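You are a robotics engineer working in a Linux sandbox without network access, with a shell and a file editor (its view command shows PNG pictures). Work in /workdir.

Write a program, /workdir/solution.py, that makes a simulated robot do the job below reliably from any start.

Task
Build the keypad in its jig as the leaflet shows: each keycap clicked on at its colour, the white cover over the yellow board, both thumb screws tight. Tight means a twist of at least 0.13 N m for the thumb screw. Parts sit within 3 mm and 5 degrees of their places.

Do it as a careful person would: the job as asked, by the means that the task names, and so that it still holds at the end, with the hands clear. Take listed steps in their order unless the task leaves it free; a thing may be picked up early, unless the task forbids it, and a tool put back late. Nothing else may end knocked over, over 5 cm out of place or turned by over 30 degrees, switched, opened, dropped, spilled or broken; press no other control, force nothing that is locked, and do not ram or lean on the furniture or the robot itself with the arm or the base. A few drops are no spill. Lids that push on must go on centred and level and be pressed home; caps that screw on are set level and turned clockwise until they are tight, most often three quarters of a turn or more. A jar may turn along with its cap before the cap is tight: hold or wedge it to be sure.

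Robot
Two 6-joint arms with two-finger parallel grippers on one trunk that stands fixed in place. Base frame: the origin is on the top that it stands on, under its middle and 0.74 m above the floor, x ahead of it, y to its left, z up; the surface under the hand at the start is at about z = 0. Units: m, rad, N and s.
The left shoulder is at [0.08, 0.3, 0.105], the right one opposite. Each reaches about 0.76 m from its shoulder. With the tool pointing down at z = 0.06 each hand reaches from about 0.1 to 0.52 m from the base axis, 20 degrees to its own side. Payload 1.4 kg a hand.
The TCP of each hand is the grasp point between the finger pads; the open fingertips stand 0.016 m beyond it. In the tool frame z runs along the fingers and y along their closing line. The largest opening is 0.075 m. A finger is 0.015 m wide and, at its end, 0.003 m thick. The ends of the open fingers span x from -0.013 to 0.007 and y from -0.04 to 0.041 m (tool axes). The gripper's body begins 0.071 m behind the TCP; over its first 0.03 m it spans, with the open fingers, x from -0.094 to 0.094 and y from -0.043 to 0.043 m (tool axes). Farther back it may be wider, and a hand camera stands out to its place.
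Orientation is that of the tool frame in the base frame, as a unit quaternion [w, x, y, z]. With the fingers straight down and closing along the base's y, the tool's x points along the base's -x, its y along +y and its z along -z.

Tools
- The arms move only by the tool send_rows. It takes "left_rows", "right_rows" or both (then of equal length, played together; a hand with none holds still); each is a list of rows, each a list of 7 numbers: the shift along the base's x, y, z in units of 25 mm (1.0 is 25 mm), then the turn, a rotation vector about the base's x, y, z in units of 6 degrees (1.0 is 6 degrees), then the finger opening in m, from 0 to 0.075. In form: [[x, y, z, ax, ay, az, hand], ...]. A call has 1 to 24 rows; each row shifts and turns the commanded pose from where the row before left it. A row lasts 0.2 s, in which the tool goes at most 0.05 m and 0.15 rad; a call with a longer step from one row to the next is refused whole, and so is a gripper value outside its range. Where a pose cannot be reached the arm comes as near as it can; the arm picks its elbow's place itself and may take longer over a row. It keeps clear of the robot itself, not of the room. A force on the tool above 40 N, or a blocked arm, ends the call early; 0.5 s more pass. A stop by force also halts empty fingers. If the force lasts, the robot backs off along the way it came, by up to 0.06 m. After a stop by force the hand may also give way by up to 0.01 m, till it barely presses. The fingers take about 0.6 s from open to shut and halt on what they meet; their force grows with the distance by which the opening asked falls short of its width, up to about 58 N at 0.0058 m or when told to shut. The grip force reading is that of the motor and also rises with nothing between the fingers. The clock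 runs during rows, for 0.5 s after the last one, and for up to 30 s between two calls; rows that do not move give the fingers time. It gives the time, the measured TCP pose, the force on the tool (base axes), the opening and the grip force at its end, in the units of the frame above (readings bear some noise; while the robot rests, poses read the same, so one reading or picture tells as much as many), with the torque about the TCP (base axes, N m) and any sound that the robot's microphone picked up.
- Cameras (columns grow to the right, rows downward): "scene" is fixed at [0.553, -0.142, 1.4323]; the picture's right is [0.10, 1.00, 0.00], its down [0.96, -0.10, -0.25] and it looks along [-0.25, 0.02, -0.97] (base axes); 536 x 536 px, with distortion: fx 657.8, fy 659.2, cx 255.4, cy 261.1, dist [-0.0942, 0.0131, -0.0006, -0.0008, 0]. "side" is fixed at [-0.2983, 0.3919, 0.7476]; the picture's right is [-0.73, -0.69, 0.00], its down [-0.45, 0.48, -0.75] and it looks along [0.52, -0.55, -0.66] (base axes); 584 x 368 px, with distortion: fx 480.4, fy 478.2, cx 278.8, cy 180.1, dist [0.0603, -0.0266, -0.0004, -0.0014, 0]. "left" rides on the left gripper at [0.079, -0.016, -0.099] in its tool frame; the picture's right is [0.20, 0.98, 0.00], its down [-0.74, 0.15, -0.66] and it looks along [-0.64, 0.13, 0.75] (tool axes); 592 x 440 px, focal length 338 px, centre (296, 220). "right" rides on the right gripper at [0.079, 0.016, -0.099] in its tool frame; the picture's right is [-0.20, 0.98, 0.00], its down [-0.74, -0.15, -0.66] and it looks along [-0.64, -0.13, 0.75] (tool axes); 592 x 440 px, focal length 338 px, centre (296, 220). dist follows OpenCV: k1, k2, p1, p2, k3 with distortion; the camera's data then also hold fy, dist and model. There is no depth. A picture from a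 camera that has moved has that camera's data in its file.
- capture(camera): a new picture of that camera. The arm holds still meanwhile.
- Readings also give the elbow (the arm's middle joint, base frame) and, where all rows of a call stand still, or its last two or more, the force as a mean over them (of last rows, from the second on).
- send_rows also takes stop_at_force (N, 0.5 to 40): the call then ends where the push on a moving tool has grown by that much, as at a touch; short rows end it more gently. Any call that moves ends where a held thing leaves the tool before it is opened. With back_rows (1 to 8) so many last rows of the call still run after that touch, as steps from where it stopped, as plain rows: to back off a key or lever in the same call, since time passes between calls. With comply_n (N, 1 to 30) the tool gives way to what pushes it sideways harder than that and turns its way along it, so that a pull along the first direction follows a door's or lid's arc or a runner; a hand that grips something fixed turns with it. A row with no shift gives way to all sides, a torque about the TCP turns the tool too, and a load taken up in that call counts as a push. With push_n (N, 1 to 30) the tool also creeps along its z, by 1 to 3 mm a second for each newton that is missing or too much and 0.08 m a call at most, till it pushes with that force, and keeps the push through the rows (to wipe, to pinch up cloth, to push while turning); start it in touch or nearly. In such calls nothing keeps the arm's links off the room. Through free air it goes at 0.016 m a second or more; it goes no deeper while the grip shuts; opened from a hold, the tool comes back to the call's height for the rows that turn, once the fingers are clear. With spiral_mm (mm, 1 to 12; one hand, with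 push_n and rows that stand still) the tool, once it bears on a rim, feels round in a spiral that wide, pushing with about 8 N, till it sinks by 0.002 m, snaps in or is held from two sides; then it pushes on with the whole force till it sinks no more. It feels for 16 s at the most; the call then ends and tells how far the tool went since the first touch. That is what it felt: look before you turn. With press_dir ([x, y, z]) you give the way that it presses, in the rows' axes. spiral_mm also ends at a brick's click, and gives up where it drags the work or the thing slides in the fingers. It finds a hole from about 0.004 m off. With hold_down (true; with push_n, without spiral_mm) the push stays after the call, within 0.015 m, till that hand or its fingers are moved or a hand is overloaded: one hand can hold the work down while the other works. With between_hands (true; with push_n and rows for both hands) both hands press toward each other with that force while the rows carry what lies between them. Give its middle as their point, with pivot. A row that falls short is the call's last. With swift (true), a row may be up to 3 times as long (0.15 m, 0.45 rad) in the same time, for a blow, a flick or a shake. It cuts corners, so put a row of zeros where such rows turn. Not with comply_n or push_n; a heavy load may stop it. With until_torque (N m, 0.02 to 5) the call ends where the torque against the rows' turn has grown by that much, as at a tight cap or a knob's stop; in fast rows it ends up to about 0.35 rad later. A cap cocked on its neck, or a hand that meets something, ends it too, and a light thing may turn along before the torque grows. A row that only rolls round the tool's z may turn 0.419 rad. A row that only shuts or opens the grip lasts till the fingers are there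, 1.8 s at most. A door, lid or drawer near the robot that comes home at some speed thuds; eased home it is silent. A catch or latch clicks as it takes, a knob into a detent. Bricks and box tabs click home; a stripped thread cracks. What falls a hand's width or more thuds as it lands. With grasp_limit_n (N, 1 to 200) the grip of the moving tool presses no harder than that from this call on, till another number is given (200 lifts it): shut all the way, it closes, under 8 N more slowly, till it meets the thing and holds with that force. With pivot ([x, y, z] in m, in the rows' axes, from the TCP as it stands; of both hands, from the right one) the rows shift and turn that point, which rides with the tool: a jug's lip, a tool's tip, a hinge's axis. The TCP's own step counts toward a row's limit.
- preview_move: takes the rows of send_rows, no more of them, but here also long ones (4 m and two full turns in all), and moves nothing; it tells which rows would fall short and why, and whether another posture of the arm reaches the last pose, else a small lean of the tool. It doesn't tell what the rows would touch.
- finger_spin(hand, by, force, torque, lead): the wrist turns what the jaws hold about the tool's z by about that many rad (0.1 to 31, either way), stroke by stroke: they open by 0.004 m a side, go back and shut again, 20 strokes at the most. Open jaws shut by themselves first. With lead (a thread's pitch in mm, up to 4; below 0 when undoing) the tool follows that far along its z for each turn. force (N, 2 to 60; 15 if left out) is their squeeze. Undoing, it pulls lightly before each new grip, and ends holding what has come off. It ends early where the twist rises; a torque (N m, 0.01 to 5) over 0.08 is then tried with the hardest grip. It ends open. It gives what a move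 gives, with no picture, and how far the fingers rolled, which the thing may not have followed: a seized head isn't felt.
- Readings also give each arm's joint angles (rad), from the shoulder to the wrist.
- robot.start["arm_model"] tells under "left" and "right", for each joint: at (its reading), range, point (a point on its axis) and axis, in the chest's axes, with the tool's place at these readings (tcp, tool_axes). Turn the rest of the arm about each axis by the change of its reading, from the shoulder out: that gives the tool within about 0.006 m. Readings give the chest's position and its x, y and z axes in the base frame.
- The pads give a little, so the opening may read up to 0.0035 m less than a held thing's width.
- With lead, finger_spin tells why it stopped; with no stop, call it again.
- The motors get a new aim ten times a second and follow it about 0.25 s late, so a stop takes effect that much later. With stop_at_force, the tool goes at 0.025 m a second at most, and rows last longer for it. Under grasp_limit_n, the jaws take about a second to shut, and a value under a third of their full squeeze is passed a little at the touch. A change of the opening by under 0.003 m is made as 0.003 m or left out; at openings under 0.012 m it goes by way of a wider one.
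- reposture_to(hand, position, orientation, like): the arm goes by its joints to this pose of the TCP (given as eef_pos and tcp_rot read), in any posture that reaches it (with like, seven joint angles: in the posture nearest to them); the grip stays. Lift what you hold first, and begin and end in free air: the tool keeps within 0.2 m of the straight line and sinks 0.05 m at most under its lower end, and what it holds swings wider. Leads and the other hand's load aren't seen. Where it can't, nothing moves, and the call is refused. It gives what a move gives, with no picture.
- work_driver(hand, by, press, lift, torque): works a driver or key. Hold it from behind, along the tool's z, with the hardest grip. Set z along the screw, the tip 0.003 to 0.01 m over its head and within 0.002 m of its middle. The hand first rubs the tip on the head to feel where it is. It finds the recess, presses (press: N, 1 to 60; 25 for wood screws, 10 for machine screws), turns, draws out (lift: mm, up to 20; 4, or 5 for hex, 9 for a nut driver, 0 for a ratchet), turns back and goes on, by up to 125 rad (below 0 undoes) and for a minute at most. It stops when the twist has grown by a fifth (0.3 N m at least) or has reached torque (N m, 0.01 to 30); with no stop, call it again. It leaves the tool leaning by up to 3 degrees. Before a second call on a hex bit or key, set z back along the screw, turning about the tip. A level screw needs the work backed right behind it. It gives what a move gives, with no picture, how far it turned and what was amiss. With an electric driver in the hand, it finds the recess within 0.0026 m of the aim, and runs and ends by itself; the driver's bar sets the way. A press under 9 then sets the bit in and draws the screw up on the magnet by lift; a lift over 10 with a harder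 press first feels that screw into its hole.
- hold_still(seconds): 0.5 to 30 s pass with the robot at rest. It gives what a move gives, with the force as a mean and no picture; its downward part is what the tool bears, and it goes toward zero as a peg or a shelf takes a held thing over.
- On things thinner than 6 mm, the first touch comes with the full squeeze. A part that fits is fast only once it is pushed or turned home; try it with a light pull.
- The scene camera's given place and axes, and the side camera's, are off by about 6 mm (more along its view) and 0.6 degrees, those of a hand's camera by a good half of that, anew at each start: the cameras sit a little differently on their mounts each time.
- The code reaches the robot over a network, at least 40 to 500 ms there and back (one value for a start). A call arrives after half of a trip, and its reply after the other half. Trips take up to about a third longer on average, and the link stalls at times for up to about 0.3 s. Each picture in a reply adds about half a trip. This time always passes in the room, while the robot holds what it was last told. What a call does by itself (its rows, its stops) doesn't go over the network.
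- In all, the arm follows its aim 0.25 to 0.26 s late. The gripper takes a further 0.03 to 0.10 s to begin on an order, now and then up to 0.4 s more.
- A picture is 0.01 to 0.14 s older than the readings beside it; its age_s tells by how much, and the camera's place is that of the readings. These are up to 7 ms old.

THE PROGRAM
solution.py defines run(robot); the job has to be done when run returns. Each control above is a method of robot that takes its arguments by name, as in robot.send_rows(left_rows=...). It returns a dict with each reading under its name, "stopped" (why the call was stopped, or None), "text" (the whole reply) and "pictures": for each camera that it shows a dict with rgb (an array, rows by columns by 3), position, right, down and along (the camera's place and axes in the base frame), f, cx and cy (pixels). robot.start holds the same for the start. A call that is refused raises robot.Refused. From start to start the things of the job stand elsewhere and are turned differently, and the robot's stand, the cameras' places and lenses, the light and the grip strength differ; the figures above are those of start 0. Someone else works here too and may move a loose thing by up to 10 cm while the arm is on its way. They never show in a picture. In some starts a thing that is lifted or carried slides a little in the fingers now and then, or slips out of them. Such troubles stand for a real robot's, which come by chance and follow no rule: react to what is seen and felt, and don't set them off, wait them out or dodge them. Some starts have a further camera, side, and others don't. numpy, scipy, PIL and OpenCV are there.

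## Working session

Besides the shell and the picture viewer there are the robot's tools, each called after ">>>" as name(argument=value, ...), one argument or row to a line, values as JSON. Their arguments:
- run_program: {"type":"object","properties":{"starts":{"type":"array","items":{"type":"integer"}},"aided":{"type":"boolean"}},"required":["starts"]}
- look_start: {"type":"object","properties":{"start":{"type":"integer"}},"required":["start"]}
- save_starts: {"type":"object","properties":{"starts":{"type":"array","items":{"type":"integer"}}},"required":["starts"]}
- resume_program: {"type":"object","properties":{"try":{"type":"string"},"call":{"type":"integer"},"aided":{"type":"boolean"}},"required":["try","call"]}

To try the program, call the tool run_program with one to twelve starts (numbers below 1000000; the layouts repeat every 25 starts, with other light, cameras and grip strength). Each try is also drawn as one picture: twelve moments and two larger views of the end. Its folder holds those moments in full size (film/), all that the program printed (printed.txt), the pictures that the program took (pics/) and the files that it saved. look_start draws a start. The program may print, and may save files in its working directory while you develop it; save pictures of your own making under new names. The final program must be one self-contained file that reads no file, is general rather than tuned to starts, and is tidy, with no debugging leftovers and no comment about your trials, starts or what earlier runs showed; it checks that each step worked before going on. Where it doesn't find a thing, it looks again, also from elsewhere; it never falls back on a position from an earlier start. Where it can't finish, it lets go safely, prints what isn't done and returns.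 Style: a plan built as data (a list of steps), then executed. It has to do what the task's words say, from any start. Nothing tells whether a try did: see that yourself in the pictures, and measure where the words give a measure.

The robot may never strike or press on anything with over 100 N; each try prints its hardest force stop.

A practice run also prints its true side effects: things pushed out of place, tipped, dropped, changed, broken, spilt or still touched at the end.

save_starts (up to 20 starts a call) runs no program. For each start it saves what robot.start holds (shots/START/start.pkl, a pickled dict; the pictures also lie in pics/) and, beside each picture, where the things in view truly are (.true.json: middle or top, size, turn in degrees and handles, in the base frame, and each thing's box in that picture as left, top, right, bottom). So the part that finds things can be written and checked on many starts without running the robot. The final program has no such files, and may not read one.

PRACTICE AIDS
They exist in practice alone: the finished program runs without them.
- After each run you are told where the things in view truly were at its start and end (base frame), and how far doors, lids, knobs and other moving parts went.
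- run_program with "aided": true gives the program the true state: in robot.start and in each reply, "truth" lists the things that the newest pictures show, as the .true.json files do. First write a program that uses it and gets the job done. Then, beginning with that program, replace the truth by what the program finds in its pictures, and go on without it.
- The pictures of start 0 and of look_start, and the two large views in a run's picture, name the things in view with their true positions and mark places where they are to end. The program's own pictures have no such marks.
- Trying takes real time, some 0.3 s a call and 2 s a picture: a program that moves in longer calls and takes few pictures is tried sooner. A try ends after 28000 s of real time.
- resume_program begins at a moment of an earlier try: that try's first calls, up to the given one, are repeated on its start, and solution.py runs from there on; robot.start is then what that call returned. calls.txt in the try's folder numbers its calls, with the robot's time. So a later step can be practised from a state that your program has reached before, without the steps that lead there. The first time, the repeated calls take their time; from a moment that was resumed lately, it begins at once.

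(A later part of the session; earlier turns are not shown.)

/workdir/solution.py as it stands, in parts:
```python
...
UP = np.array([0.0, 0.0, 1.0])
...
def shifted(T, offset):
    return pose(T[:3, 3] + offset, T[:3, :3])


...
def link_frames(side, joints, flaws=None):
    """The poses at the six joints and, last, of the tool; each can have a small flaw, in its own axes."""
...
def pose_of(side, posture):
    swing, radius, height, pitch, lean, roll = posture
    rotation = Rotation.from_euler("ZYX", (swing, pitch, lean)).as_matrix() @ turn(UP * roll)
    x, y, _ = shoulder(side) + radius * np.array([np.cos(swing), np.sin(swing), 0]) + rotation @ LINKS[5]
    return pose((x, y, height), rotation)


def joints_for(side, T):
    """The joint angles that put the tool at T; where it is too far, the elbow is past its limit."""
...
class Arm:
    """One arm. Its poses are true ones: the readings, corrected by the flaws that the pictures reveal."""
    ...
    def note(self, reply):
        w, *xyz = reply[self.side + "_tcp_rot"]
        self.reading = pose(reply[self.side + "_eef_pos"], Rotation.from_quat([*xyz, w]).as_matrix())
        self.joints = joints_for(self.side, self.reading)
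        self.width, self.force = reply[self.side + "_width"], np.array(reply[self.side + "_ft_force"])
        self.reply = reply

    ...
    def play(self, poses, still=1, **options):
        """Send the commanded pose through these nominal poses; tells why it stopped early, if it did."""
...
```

View /tmp/v.png

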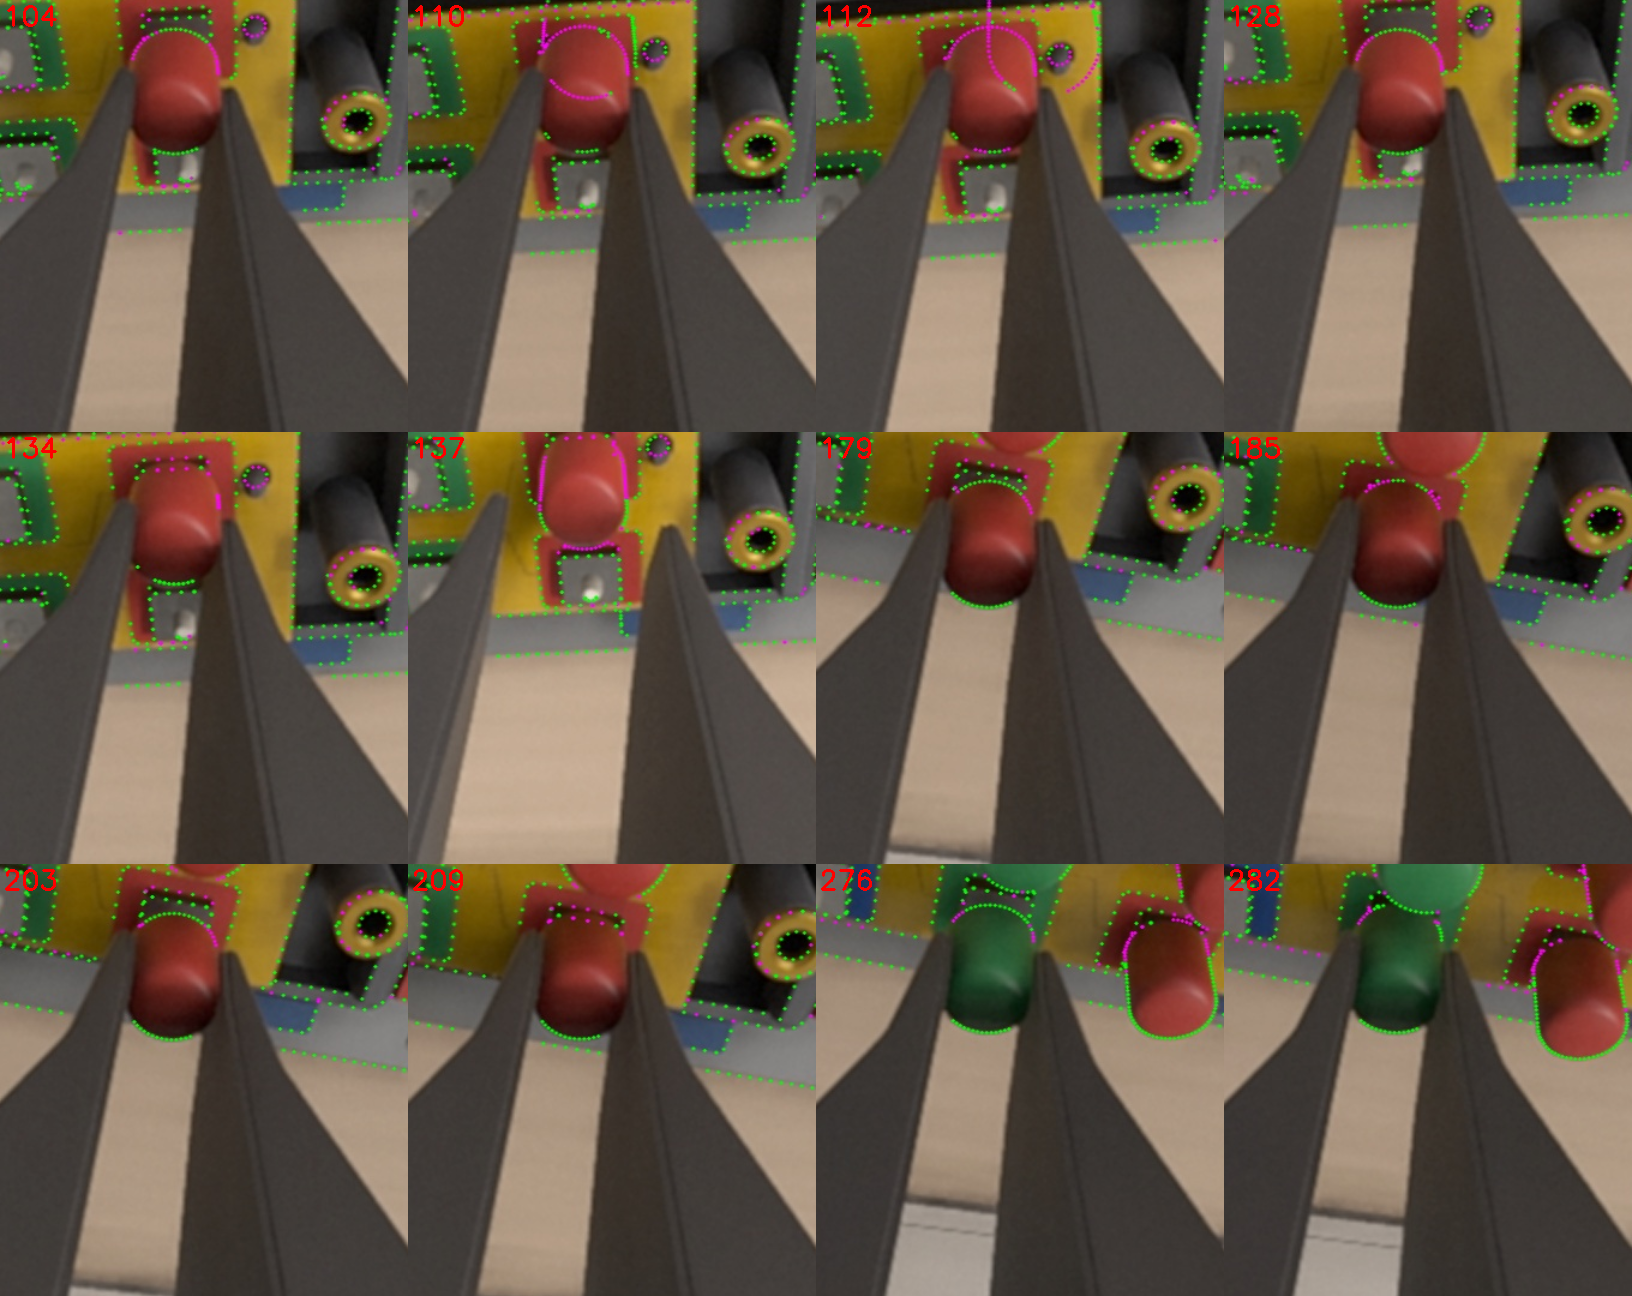

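```bash
cd /workdir
cat > /tmp/body.py <<'EOF'
import pickle,time
def run(robot):
    a=Arm(robot,'left'); a.opening=0.02; rnd=np.random.default_rng(1); D=[]; L=lambda q:link_frames('left',q)[-1]
    def go(tag,c,rows,still=1):
        q0,c0=a.joints,a.aim; t0=a.reply['clock']
        a.play([L(c0+(c-c0)*(n+1)/rows) for n in range(rows)],still=still); D.append((tag,q0,c0,a.joints,a.aim,a.reply['clock']-t0))
    home=joints_for('left',pose_of('left',(-0.6,0.36,0.09,np.pi,0,0.5)))
    go('far',home,10)
    for rows in (1,3,6):
        for k in range(16): go(f's{rows}',home+rnd.normal(0,0.011,6),rows)
    lo=joints_for('left',shifted(L(home),-UP*0.012))
    for rows in (2,4,8):
        for k in range(4):
            go(f'd{rows}',lo,rows); go(f'u{rows}',home+rnd.normal(0,0.004,6),rows)
    for k in range(3):
        a.play([],still=1,push_n=1,press_dir=[0,0,-1]); r=a.reply; print('push',r['stopped'],r['left_eef_pos'])
        t0=r['clock']; o=robot.reposture_to(hand='left',position=r['left_eef_pos'],orientation=r['left_tcp_rot'],like=r['left_joint angles'])
        print('rep',o['clock']-t0,o['left_eef_pos'],o['stopped'],[l for l in o['text'].split('\n') if not l.startswith(('left','right','chest','clock'))])
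        a.aim=a.joints; a.note(o)
        for j in range(6): go(f'r{k}',home+rnd.normal(0,0.011,6),3)
    pickle.dump(D,open('D.pkl','wb'))
EOF
cat src/[0-6]*.py /tmp/body.py > solution.py
```

```text
(no output)
```

>>> run_program(
  starts=[3,8,12],
  aided=true,
)

```text
start 3: the program ran to its end; ended at 175 s after 97 calls; force stops 0; side effects: none; picture: runs/024_start3/film.png
truly, at the start (base frame, m): grey keypad case middle [0.234, 0.172, 0.016], turned -92.0 degrees; yellow keypad board middle [0.237, 0.449, 0.019], turned -119.0 degrees; white keypad cover middle [0.461, 0.549, 0.011], turned 32.0 degrees; red keycap middle [0.28, -0.227, 0.008], turned -9.0 degrees; red keycap middle [0.356, -0.015, 0.008], turned 10.0 degrees; green keycap middle [0.169, 0.076, 0.008], turned -54.0 degrees; green keycap middle [0.284, -0.117, 0.008], turned 125.0 degrees; blue keycap middle [0.378, -0.183, 0.008], turned 89.0 degrees; blue keycap middle [0.176, -0.071, 0.008], turned -88.0 degrees; orange keycap middle [0.392, 0.024, 0.008], turned -122.0 degrees; orange keycap middle [0.208, -0.193, 0.008], turned 24.0 degrees; black keycap middle [0.231, -0.112, 0.008], turned -87.0 degrees; black keycap middle [0.337, -0.261, 0.008], turned 104.0 degrees; thumb screw middle [0.509, -0.124, 0.013], turned -97.0 degrees; thumb screw middle [0.458, -0.076, 0.013], turned -175.0 degrees; leaflet middle [0.586, 0.165, 0.133], turned -89.0 degrees
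truly, at the end (base frame, m): grey keypad case middle [0.234, 0.172, 0.016], turned -92.0 degrees; yellow keypad board middle [0.237, 0.449, 0.019], turned -119.0 degrees; white keypad cover middle [0.461, 0.549, 0.011], turned 32.0 degrees; red keycap middle [0.28, -0.227, 0.008], turned -9.0 degrees; red keycap middle [0.356, -0.015, 0.008], turned 10.0 degrees; green keycap middle [0.169, 0.076, 0.008], turned -54.0 degrees; green keycap middle [0.284, -0.117, 0.008], turned 125.0 degrees; blue keycap middle [0.378, -0.183, 0.008], turned 89.0 degrees; blue keycap middle [0.176, -0.071, 0.008], turned -88.0 degrees; orange keycap middle [0.392, 0.024, 0.008], turned -122.0 degrees; orange keycap middle [0.208, -0.193, 0.008], turned 24.0 degrees; black keycap middle [0.231, -0.112, 0.008], turned -87.0 degrees; black keycap middle [0.337, -0.261, 0.008], turned 104.0 degrees; thumb screw middle [0.509, -0.124, 0.013], turned -97.0 degrees; thumb screw middle [0.458, -0.076, 0.013], turned -175.0 degrees; screw block middle [0.385, -0.1, 0.007], turned -90.0 degrees
push None [0.3373, 0.1363, 0.0877]
rep 1.0999999999999943 [0.3372, 0.1361, 0.0875] None []
push None [0.3362, 0.1369, 0.0881]
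rep 1.0999999999999943 [0.336, 0.1367, 0.0881] None []
push None [0.3364, 0.139, 0.0905]
rep 1.0999999999999943 [0.3364, 0.1391, 0.0903] None []

start 8: the program ran to its end; ended at 156 s after 97 calls; force stops 0; side effects: none; picture: runs/024_start8/film.png
truly, at the start (base frame, m): grey keypad case middle [0.206, 0.216, 0.016], turned 100.0 degrees; yellow keypad board middle [0.219, 0.473, 0.019], turned -125.0 degrees; white keypad cover middle [0.406, 0.473, 0.011], turned -67.0 degrees; red keycap middle [0.153, -0.095, 0.008], turned -95.0 degrees; red keycap middle [0.27, 0.042, 0.008], turned 46.0 degrees; green keycap middle [0.173, -0.012, 0.008], turned -97.0 degrees; green keycap middle [0.195, -0.142, 0.008], turned -62.0 degrees; blue keycap middle [0.289, -0.157, 0.008], turned 15.0 degrees; orange keycap middle [0.333, -0.098, 0.008], turned -74.0 degrees; orange keycap middle [0.261, -0.211, 0.008], turned 106.0 degrees; black keycap middle [0.311, 0.001, 0.008], turned -82.0 degrees; black keycap middle [0.271, -0.097, 0.008], turned 51.0 degrees; thumb screw middle [0.45, 0.08, 0.013], turned -55.0 degrees; thumb screw middle [0.452, 0.001, 0.013], turned 107.0 degrees; leaflet middle [0.595, 0.172, 0.133], turned -91.0 degrees; screw block middle [0.385, -0.1, 0.007], turned -90.0 degrees
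truly, at the end (base frame, m): grey keypad case middle [0.206, 0.216, 0.016], turned 100.0 degrees; yellow keypad board middle [0.219, 0.473, 0.019], turned -125.0 degrees; white keypad cover middle [0.406, 0.473, 0.011], turned -67.0 degrees; red keycap middle [0.153, -0.095, 0.008], turned -95.0 degrees; red keycap middle [0.27, 0.042, 0.008], turned 46.0 degrees; green keycap middle [0.173, -0.012, 0.008], turned -97.0 degrees; green keycap middle [0.195, -0.142, 0.008], turned -62.0 degrees; blue keycap middle [0.289, -0.157, 0.008], turned 15.0 degrees; orange keycap middle [0.333, -0.098, 0.008], turned -74.0 degrees; orange keycap middle [0.261, -0.211, 0.008], turned 106.0 degrees; black keycap middle [0.311, 0.001, 0.008], turned -82.0 degrees; black keycap middle [0.271, -0.097, 0.008], turned 51.0 degrees; thumb screw middle [0.45, 0.08, 0.013], turned -55.0 degrees; thumb screw middle [0.452, 0.001, 0.013], turned 107.0 degrees; screw block middle [0.385, -0.1, 0.007], turned -90.0 degrees; leaflet middle [0.595, 0.172, 0.133], turned -91.0 degrees
push None [0.3385, 0.1353, 0.0883]
rep 0.8999999999999915 [0.3387, 0.135, 0.0883] None []
push None [0.3372, 0.1368, 0.0882]
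rep 0.8999999999999773 [0.3369, 0.1366, 0.0884] None []
push None [0.3375, 0.1369, 0.0903]
rep 0.8999999999999773 [0.3378, 0.1367, 0.09] None []

start 12: the program ran to its end; ended at 152 s after 97 calls; force stops 0; side effects: none; picture: runs/024_start12/film.png
truly, at the start (base frame, m): grey keypad case middle [0.227, 0.194, 0.016], turned -91.0 degrees; yellow keypad board middle [0.202, 0.43, 0.019], turned -126.0 degrees; white keypad cover middle [0.391, 0.376, 0.011], turned -63.0 degrees; red keycap middle [0.24, -0.069, 0.008], turned 36.0 degrees; red keycap middle [0.306, 0.012, 0.008], turned 92.0 degrees; green keycap middle [0.142, 0.074, 0.008], turned -67.0 degrees; green keycap middle [0.426, -0.13, 0.008], turned -85.0 degrees; blue keycap middle [0.299, -0.179, 0.008], turned -37.0 degrees; blue keycap middle [0.111, -0.05, 0.008], turned 33.0 degrees; orange keycap middle [0.46, -0.019, 0.008], turned 90.0 degrees; orange keycap middle [0.227, -0.175, 0.008], turned 94.0 degrees; black keycap middle [0.396, 0.051, 0.008], turned -24.0 degrees; black keycap middle [0.483, -0.149, 0.008], turned -53.0 degrees; thumb screw middle [0.434, 0.031, 0.013], turned -151.0 degrees; thumb screw middle [0.512, -0.099, 0.013], turned -163.0 degrees; leaflet middle [0.59, 0.192, 0.133], turned -90.0 degrees
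truly, at the end (base frame, m): grey keypad case middle [0.227, 0.194, 0.016], turned -91.0 degrees; yellow keypad board middle [0.202, 0.43, 0.019], turned -126.0 degrees; white keypad cover middle [0.391, 0.376, 0.011], turned -63.0 degrees; red keycap middle [0.24, -0.069, 0.008], turned 36.0 degrees; red keycap middle [0.306, 0.012, 0.008], turned 92.0 degrees; green keycap middle [0.142, 0.074, 0.008], turned -67.0 degrees; green keycap middle [0.426, -0.13, 0.008], turned -85.0 degrees; blue keycap middle [0.299, -0.179, 0.008], turned -37.0 degrees; blue keycap middle [0.111, -0.05, 0.008], turned 33.0 degrees; orange keycap middle [0.46, -0.019, 0.008], turned 90.0 degrees; orange keycap middle [0.227, -0.175, 0.008], turned 94.0 degrees; black keycap middle [0.396, 0.051, 0.008], turned -24.0 degrees; black keycap middle [0.483, -0.149, 0.008], turned -53.0 degrees; thumb screw middle [0.434, 0.031, 0.013], turned -151.0 degrees; thumb screw middle [0.512, -0.099, 0.013], turned -163.0 degrees; screw block middle [0.385, -0.1, 0.007], turned -90.0 degrees
push None [0.3369, 0.136, 0.0878]
rep 0.9000000000000057 [0.3371, 0.1359, 0.0876] None []
push None [0.3373, 0.1367, 0.0879]
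rep 1.0999999999999943 [0.337, 0.1365, 0.0879] None []
push None [0.3355, 0.1382, 0.0902]
rep 0.8999999999999773 [0.3353, 0.1384, 0.0898] None []
```

```bash
cd /workdir && ls && wc -l src/*.py
```

```text
__pycache__
ck
dev
pics
runs
shots
solution.py
src
start0
   10 src/00_head.py
   83 src/10_geometry.py
   90 src/20_shapes.py
  176 src/30_vision.py
   55 src/40_kinematics.py
  126 src/50_parts.py
  190 src/60_arm.py
  127 src/70_world.py
  214 src/72_search.py
  229 src/74_planner.py
  295 src/80_job.py
 1595 total
```

```bash
cd /workdir && cat src/00_head.py src/10_geometry.py src/20_shapes.py
```

```text
from dataclasses import dataclass
from functools import lru_cache
from itertools import islice, product

import cv2
import numpy as np
from scipy.linalg import block_diag
from scipy.spatial import ConvexHull
from scipy.spatial.transform import Rotation

# ---------------------------------------------------------------- geometry

MM = 0.001
UP = np.array([0.0, 0.0, 1.0])
norm = np.linalg.norm


def unit(v):
    return v / norm(v, axis=-1, keepdims=True)


def turn(vector):
    return Rotation.from_rotvec(vector).as_matrix()


def turn_of(matrix):
    return Rotation.from_matrix(matrix).as_rotvec()


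def pose(position=(0, 0, 0), rotation=None):
    T = np.eye(4)
    T[:3, 3] = position
    if rotation is not None:
        T[:3, :3] = rotation
    return T


def flat(x, y, yaw=0.0, z=0.0):
    """The pose of something that lies level."""
    return pose((x, y, z), turn(UP * yaw))


def inverse(T):
    return pose(-T[:3, :3].T @ T[:3, 3], T[:3, :3].T)


def apply(T, points):
    return np.asarray(points) @ T[:3, :3].T + T[:3, 3]


def heading(T):
    return np.arctan2(T[1, 0], T[0, 0])


def tilt(T):
    return np.arccos(np.clip(T[2, 2], -1, 1))


def wrap(angle):
    return (angle + np.pi) % (2 * np.pi) - np.pi


def nudged(T, step):
    """T shifted and turned about its own origin by a six-vector in the parent's axes."""
    return pose(T[:3, 3] + step[:3], turn(step[3:]) @ T[:3, :3])


def difference(A, B):
    """The six-vector that nudges B into A."""
    return np.r_[A[:3, 3] - B[:3, 3], turn_of(A[:3, :3] @ B[:3, :3].T)]


def shifted(T, offset):
    return pose(T[:3, 3] + offset, T[:3, :3])


def doubt(across, up, tilting, turning):
    """The standard deviations of a pose, from mm and degrees."""
    return np.r_[np.array([across, across, up]) * MM, np.radians([tilting, tilting, turning])]


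def both(rotation):
    """A rotation that acts on six-vectors."""
    return np.kron(np.eye(2), rotation)


def lever(offset):
    """What a nudge of a body does at a point of it that lies so far away."""
    matrix = np.eye(6)
    matrix[:3, 3:] = np.cross(offset, np.eye(3))
    return matrix


# ---------------------------------------------------------------- shapes

COLOURS = dict(
    wood=(192, 163, 132), plate=(125, 125, 125), guide=(55, 85, 145), stop=(180, 48, 42),
    case=(72, 72, 76), floor=(55, 55, 59), brass=(170, 125, 35), hole=(45, 38, 32),
    yellow=(210, 162, 20), white=(222, 218, 212), steel=(135, 130, 126), stem=(205, 198, 182),
    red=(190, 50, 45), green=(48, 135, 65), blue=(48, 85, 175), orange=(222, 115, 38),
    black=(40, 38, 38), mint=(60, 160, 90), finger=(48, 45, 42), paper=(215, 206, 185),
    knurl=(200, 170, 140), metal=(135, 130, 126))
GLARE = dict(yellow=(235, 228, 215), steel=(240, 238, 235), metal=(205, 202, 196))
PALETTES = np.array([list({**COLOURS, **shiny}.values()) for shiny in ({}, GLARE, dict(metal=(66, 64, 60)))], float)
MATERIAL = {name: i for i, name in enumerate(COLOURS)}
SLABS = unit(np.array([(np.cos(a), np.sin(a), 0) for a in np.arange(8) * np.pi / 4]
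                      + [UP, -UP, (0, 265, 96.5), (0, -265, 96.5)]))


def box(x, y, length, width, low, high, corner=0.0):
    """The corners of an upright block, with its vertical edges rounded."""
    steps = np.radians([0, 45, 90] if corner else [45])
    outline = [(x + sx * (length / 2 - corner + corner * np.cos(a)), y + sy * (width / 2 - corner + corner * np.sin(a)))
               for sx in (-1, 1) for sy in (-1, 1) for a in steps]
    return np.array([(u, v, z) for u, v in outline for z in (low, high)])


def lathe(x, y, *rings, sides=20):
    """The corners of an upright round body, from its (diameter, height) rings."""
    angles = np.arange(sides) * 2 * np.pi / sides
    return np.array([(x + d / 2 * np.cos(a), y + d / 2 * np.sin(a), z) for d, z in rings for a in angles])


class Shape:
    """Convex solids, given as (corners in mm, material), with sample points along their edges."""

    def __init__(self, solids, spacing=2.5):
        solids = self.solids = list(solids)
        self.planes, self.balls, self.materials = [], [], []
        self.corners = np.vstack([corners for corners, _ in solids]) * MM
        self.radius = norm(self.corners, axis=1).max()
        self.bounds = np.array([(corners * MM @ SLABS.T).max(0) for corners, _ in solids if np.ptp(corners[:, 2]) > 0.3])
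        ends, share, normals, first = [], [], [], 0
        for corners, material in solids:
            hull = ConvexHull(corners * MM)
            middle = corners.mean(0) * MM
            self.planes.append(np.unique(hull.equations.round(7), axis=0))
            self.balls.append((middle, norm(corners * MM - middle, axis=1).max()))
            self.materials.append(MATERIAL[material])
            thin = np.ptp(corners[:, 2]) < 0.3
            for face, others in enumerate(hull.neighbors):
                for k, other in enumerate(others):
                    a, b = hull.equations[face, :3], hull.equations[other, :3]
                    if other < face or a @ b > 0.9999 or (thin and max(a[2], b[2]) < 0.9):
                        continue
                    i, j = np.delete(hull.simplices[face], k)
                    count = max(1, round(norm(corners[i] - corners[j]) / spacing))
                    for t in (np.arange(count) + 0.5) / count:
                        ends.append((first + i, first + j))
                        share.append(t)
                        normals.append((a, b))
            first += len(corners)
        self.palettes = PALETTES[[0] + [n for n in (1, 2) if (PALETTES[n] != PALETTES[0])[self.materials].any()]]
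        self.ends, self.share, self.normals = np.array(ends), np.array(share)[:, None], np.array(normals)
        a, b = self.corners[self.ends[:, 0]], self.corners[self.ends[:, 1]]
        self.points, self.tangents = a + (b - a) * self.share, unit(b - a)
        self.sharp = (self.normals[:, 0] * self.normals[:, 1]).sum(1) < 0.6

    def distance(self, points):
        """A lower bound of how far each point is from the shape."""
        reach = points @ SLABS.T
        gaps = (reach - self.bounds.max(0)).max(1)
        near = gaps < 0.03
        gaps[near] = (reach[near, None] - self.bounds).max(2).min(1)
        return gaps

    def cast(self, eye, rays):
        """Distance, material (-1 for none) and normal of what each unit ray meets first."""
        depth, material, normal = np.full(len(rays), np.inf), np.full(len(rays), -1), np.tile(UP, (len(rays), 1))
        for planes, (middle, radius), paint in zip(self.planes, self.balls, self.materials):
            near = np.flatnonzero((middle - eye) @ (middle - eye) - (rays @ (middle - eye)) ** 2 <= radius ** 2)
            if not len(near):
                continue
            slope = rays[near] @ planes[:, :3].T
            reach = -(planes[:, :3] @ eye + planes[:, 3]) / np.where(slope == 0, 1e-12, slope)
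            entry = np.where(slope < 0, reach, -np.inf)
            face, enter = entry.argmax(1), entry.max(1)
            hit = (enter < np.where(slope < 0, np.inf, reach).min(1)) & (enter > 0) & (enter < depth[near])
            near = near[hit]
            depth[near], material[near], normal[near] = enter[hit], paint, planes[face[hit], :3]
        return depth, material, normal
```

```bash
cd /workdir && cat src/60_arm.py
```

```text
# ---------------------------------------------------------------- the cameras and the arms

STICTION = np.array([2.0, 3.5, 4.0, 4.5, 6.0, 7.0]) * 0.001
OPEN = 0.075


class Trouble(Exception):
    """Something went wrong that another try may mend."""


class FixedCamera:
    """A camera on a stand, whose true pose is a little off the given one."""

    doubt, mount = doubt(6, 10, 0.6, 0.6), np.eye(4)

    def __init__(self, robot, name, arms):
        self.robot, self.name, self.arms, self.error = robot, name, arms, np.zeros(6)
        self.given = View(robot.start["pictures"][name]).T

    def frames(self, joints):
        return [self.given @ nudged(np.eye(4), self.error)]

    def correct(self, step):
        self.error += step

    def capture(self):
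        return self.view_of(self.robot.capture(camera=self.name)["pictures"][self.name])

    def view_of(self, picture):
        """The picture as a view in which the robot is masked."""
        view = View(picture)
        view.eye, view.joints = self, None
        parts = [apply(T, corners * MM) for arm in self.arms for n, T in enumerate(arm.frames(arm.joints))
                 for corners in LINK_SOLIDS.get(n, []) + [corners for corners, _ in finger_solids(arm.width / MM) if n == 6]]
        for corners in parts + [corners * MM for corners in POLE]:
            view.hide(apply(inverse(self.given), corners))
        return view


class Arm:
    """One arm. Its poses are true ones: the readings, corrected by the flaws that the pictures reveal."""

    # Flaws at the base, at five joints, at the tool, and a last one that wanders as the arm moves.
    doubt = (np.array([(7, 7, 5, 1.1, 1.1, 1.6)] + [(0.3, 0.3, 0.3, 0.3, 1.5, 0.3)] * 3 + [
        (0.3, 0.3, 0.3, 1.5, 0.3, 0.3), (0.3, 0.3, 0.3, 0.3, 0.3, 1.5), (0.7, 0.7, 0.7, 0.25, 0.25, 0.25),
        (0.7, 0.7, 0.7, 0.2, 0.2, 0.2)]) * doubt(1, 1, 1, 1)).ravel()

    def __init__(self, robot, side):
        self.robot, self.side, self.error, self.held = robot, side, np.zeros((8, 6)), None
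        self.note(robot.start)
        self.aim, self.opening, self.last_seen = self.joints.copy(), min(self.width, OPEN), self.joints
        self.parked, self.away, self.refused = self.joints, False, []
        self.mount = inverse(self.reading) @ View(robot.start["pictures"][side]).T

    def note(self, reply):
        w, *xyz = reply[self.side + "_tcp_rot"]
        self.reading = pose(reply[self.side + "_eef_pos"], Rotation.from_quat([*xyz, w]).as_matrix())
        self.joints = joints_for(self.side, self.reading)
        self.width, self.force = reply[self.side + "_width"], np.array(reply[self.side + "_ft_force"])
        self.reply = reply

    def frames(self, joints):
        flaws = [pose(shift, rotation) for shift, rotation in zip(self.error[:, :3], turn(self.error[:, 3:]))]
        frames = link_frames(self.side, joints, flaws)
        return frames + [frames[-1] @ flaws[-1]]

    def correct(self, step):
        self.error += step.reshape(-1, 6)

    @property
    def T(self):
        return self.frames(self.joints)[-1]

    def joints_at(self, T, rounds=4):
        """The joint readings at which the tool truly is at T."""
        nominal = T
        for _ in range(rounds):
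            joints = joints_for(self.side, nominal)
            nominal = nudged(link_frames(self.side, joints)[-1], difference(T, self.frames(joints)[-1]))
        return joints_for(self.side, nominal)

    def calibrate(self, picture):
        """Find from the open fingers where the camera truly sits; tells how well they matched."""
        view, fingers, given = View(picture), Shape(finger_solids(self.width / MM), 1.0), inverse(self.mount)
        view.free[300:] = 0
        rough = pose(best_shifts(view, fingers, given, 30)[0][:3, 3], given[:3, :3])
        found = fit(view, fingers, rough, np.diag(doubt(5, 5, 0.25, 0.25) ** -2), (), (12, 10, 8, 6, 4, 3, 2), given)
        if found.score > 0.7:
            self.mount = inverse(found.T)
        return found.score

    def capture(self):
        return self.view_of(self.robot.capture(camera=self.side)["pictures"][self.side])

    def view_of(self, picture):
        """The picture as a view in which the hand itself is masked."""
        view = View(picture)
        view.eye, view.joints = self, self.joints
        for corners in [corners for corners, _ in finger_solids(self.width / MM)] + [box(-40, 0, 100, 150, -90, -63)]:
            view.hide(apply(inverse(self.mount), corners * MM))
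        return view

    def rows(self, poses):
        """The rows that take the commanded pose through these nominal poses."""
        poses = [link_frames(self.side, self.aim)[-1], *poses]
        steps = (difference(T, before) for before, T in zip(poses, poses[1:]))
        return [[*(step[:3] / 0.025), *(np.degrees(step[3:]) / 6), self.opening] for step in steps]

    def play(self, poses, still=1, **options):
        """Send the commanded pose through these nominal poses; tells why it stopped early, if it did."""
        rows = self.rows(poses) + [[0.0] * 6 + [self.opening]] * still
        for first in range(0, len(rows), 24):
            self.note(self.robot.send_rows(**{self.side + "_rows": rows[first:first + 24]}, **options))
            if self.reply["stopped"]:
                self.aim = self.joints
                return self.reply["stopped"]
        if poses:
            self.aim = joints_for(self.side, poses[-1])

    def accepts(self, stops):
        """Whether the robot itself finds these joint readings in reach, one after the other."""
        parts = 24 // len(stops)
        poses = [link_frames(self.side, a + (b - a) * (n + 1) / parts)[-1]
                 for a, b in zip([self.aim, *stops], stops) for n in range(parts)]
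        return "every row is in reach" in self.robot.preview_move(**{self.side + "_rows": self.rows(poses)})["text"]

    def command(self, joints):
        """What to command so that friction leaves the joints there."""
        way, lag = joints - self.joints, self.aim - self.joints
        sign = np.sign(way)
        needed = np.where(abs(way) > 0.02, STICTION, np.clip(sign * lag, 0.6 * STICTION, 2 * STICTION))
        return np.where(abs(way) > 0.25 * STICTION, joints + sign * needed, self.aim + way)

    def go(self, joints, speed=1.0, straight=False, free=True):
        """Go to these joint readings; in free air, what is left over tells where the commanded pose truly is."""
        before = self.joints
        stopped = self.play(path(self.side, self.aim, self.command(joints), speed, straight))
        if stopped:
            raise Trouble(f"the {self.side} arm stopped: {stopped}")
        moved = self.joints - before
        bias = (self.aim - self.joints - STICTION * np.sign(moved)) * (abs(moved) > 0.015) * free
        self.aim = self.aim - bias + np.clip(0.7 * bias, -STICTION, STICTION)

    def move(self, T, speed=0.5, free=True):
        """Go to T in a straight line."""
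        joints = self.joints_at(T)
        if slack(joints) < 0:
            raise Trouble(f"the {self.side} arm is at the end of its reach")
        self.go(joints, speed, True, free)

    def push(self, force, **options):
        """Press straight down, from touch or nearly; tells what was heard."""
        down = link_frames(self.side, self.joints_at(shifted(self.T, -0.003 * UP)))[-1] - self.reading
        self.play([], still=5, push_n=force, press_dir=unit(down[:3, 3]).tolist(), **options)
        self.aim = self.joints
        return self.reply.get("heard") or ""

    def spin(self, angle):
        """One clockwise stroke on a screw's head, which ends with open fingers; tells why it stopped early, if it did."""
        self.note(self.robot.finger_spin(hand=self.side, by=float(angle), force=15, torque=0.2, lead=0.8))
        self.aim = self.joints
        return self.reply["stopped"]

    def grip(self, opening):
        self.opening = opening
        self.play([], still=2)

    def settle(self, T, points=((0, 0, 0.016),), within=0.0006, tries=3):
        """Correct until these points of the tool are where T puts them."""
        for _ in range(tries):
            if norm(apply(self.T, points) - apply(T, points), axis=1).max() < within:
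                break
            self.move(T)


def path(side, start, goal, speed=1.0, straight=False):
    """Poses between two sets of joint angles, a row apart, easing in and out: on a line, or as the joints turn."""
    first, last = (link_frames(side, joints)[-1] for joints in (start, goal))

    def at(share):
        return nudged(first, difference(last, first) * share) if straight else link_frames(side, start + (goal - start) * share)[-1]

    probes = [at(share) for share in np.linspace(0, 1, 7)]
    pieces = np.array([difference(B, A) for A, B in zip(probes, probes[1:])])
    rows = 6 * max(norm(pieces[:, :3], axis=1).max() / 0.045, norm(pieces[:, 3:], axis=1).max() / 0.14) / speed
    pace = np.ones(max(1, int(np.ceil(rows))) + (rows > 1))
    pace[[0, -1]] = 0.5
    return [at(share) for share in np.cumsum(pace) / pace.sum()]
```

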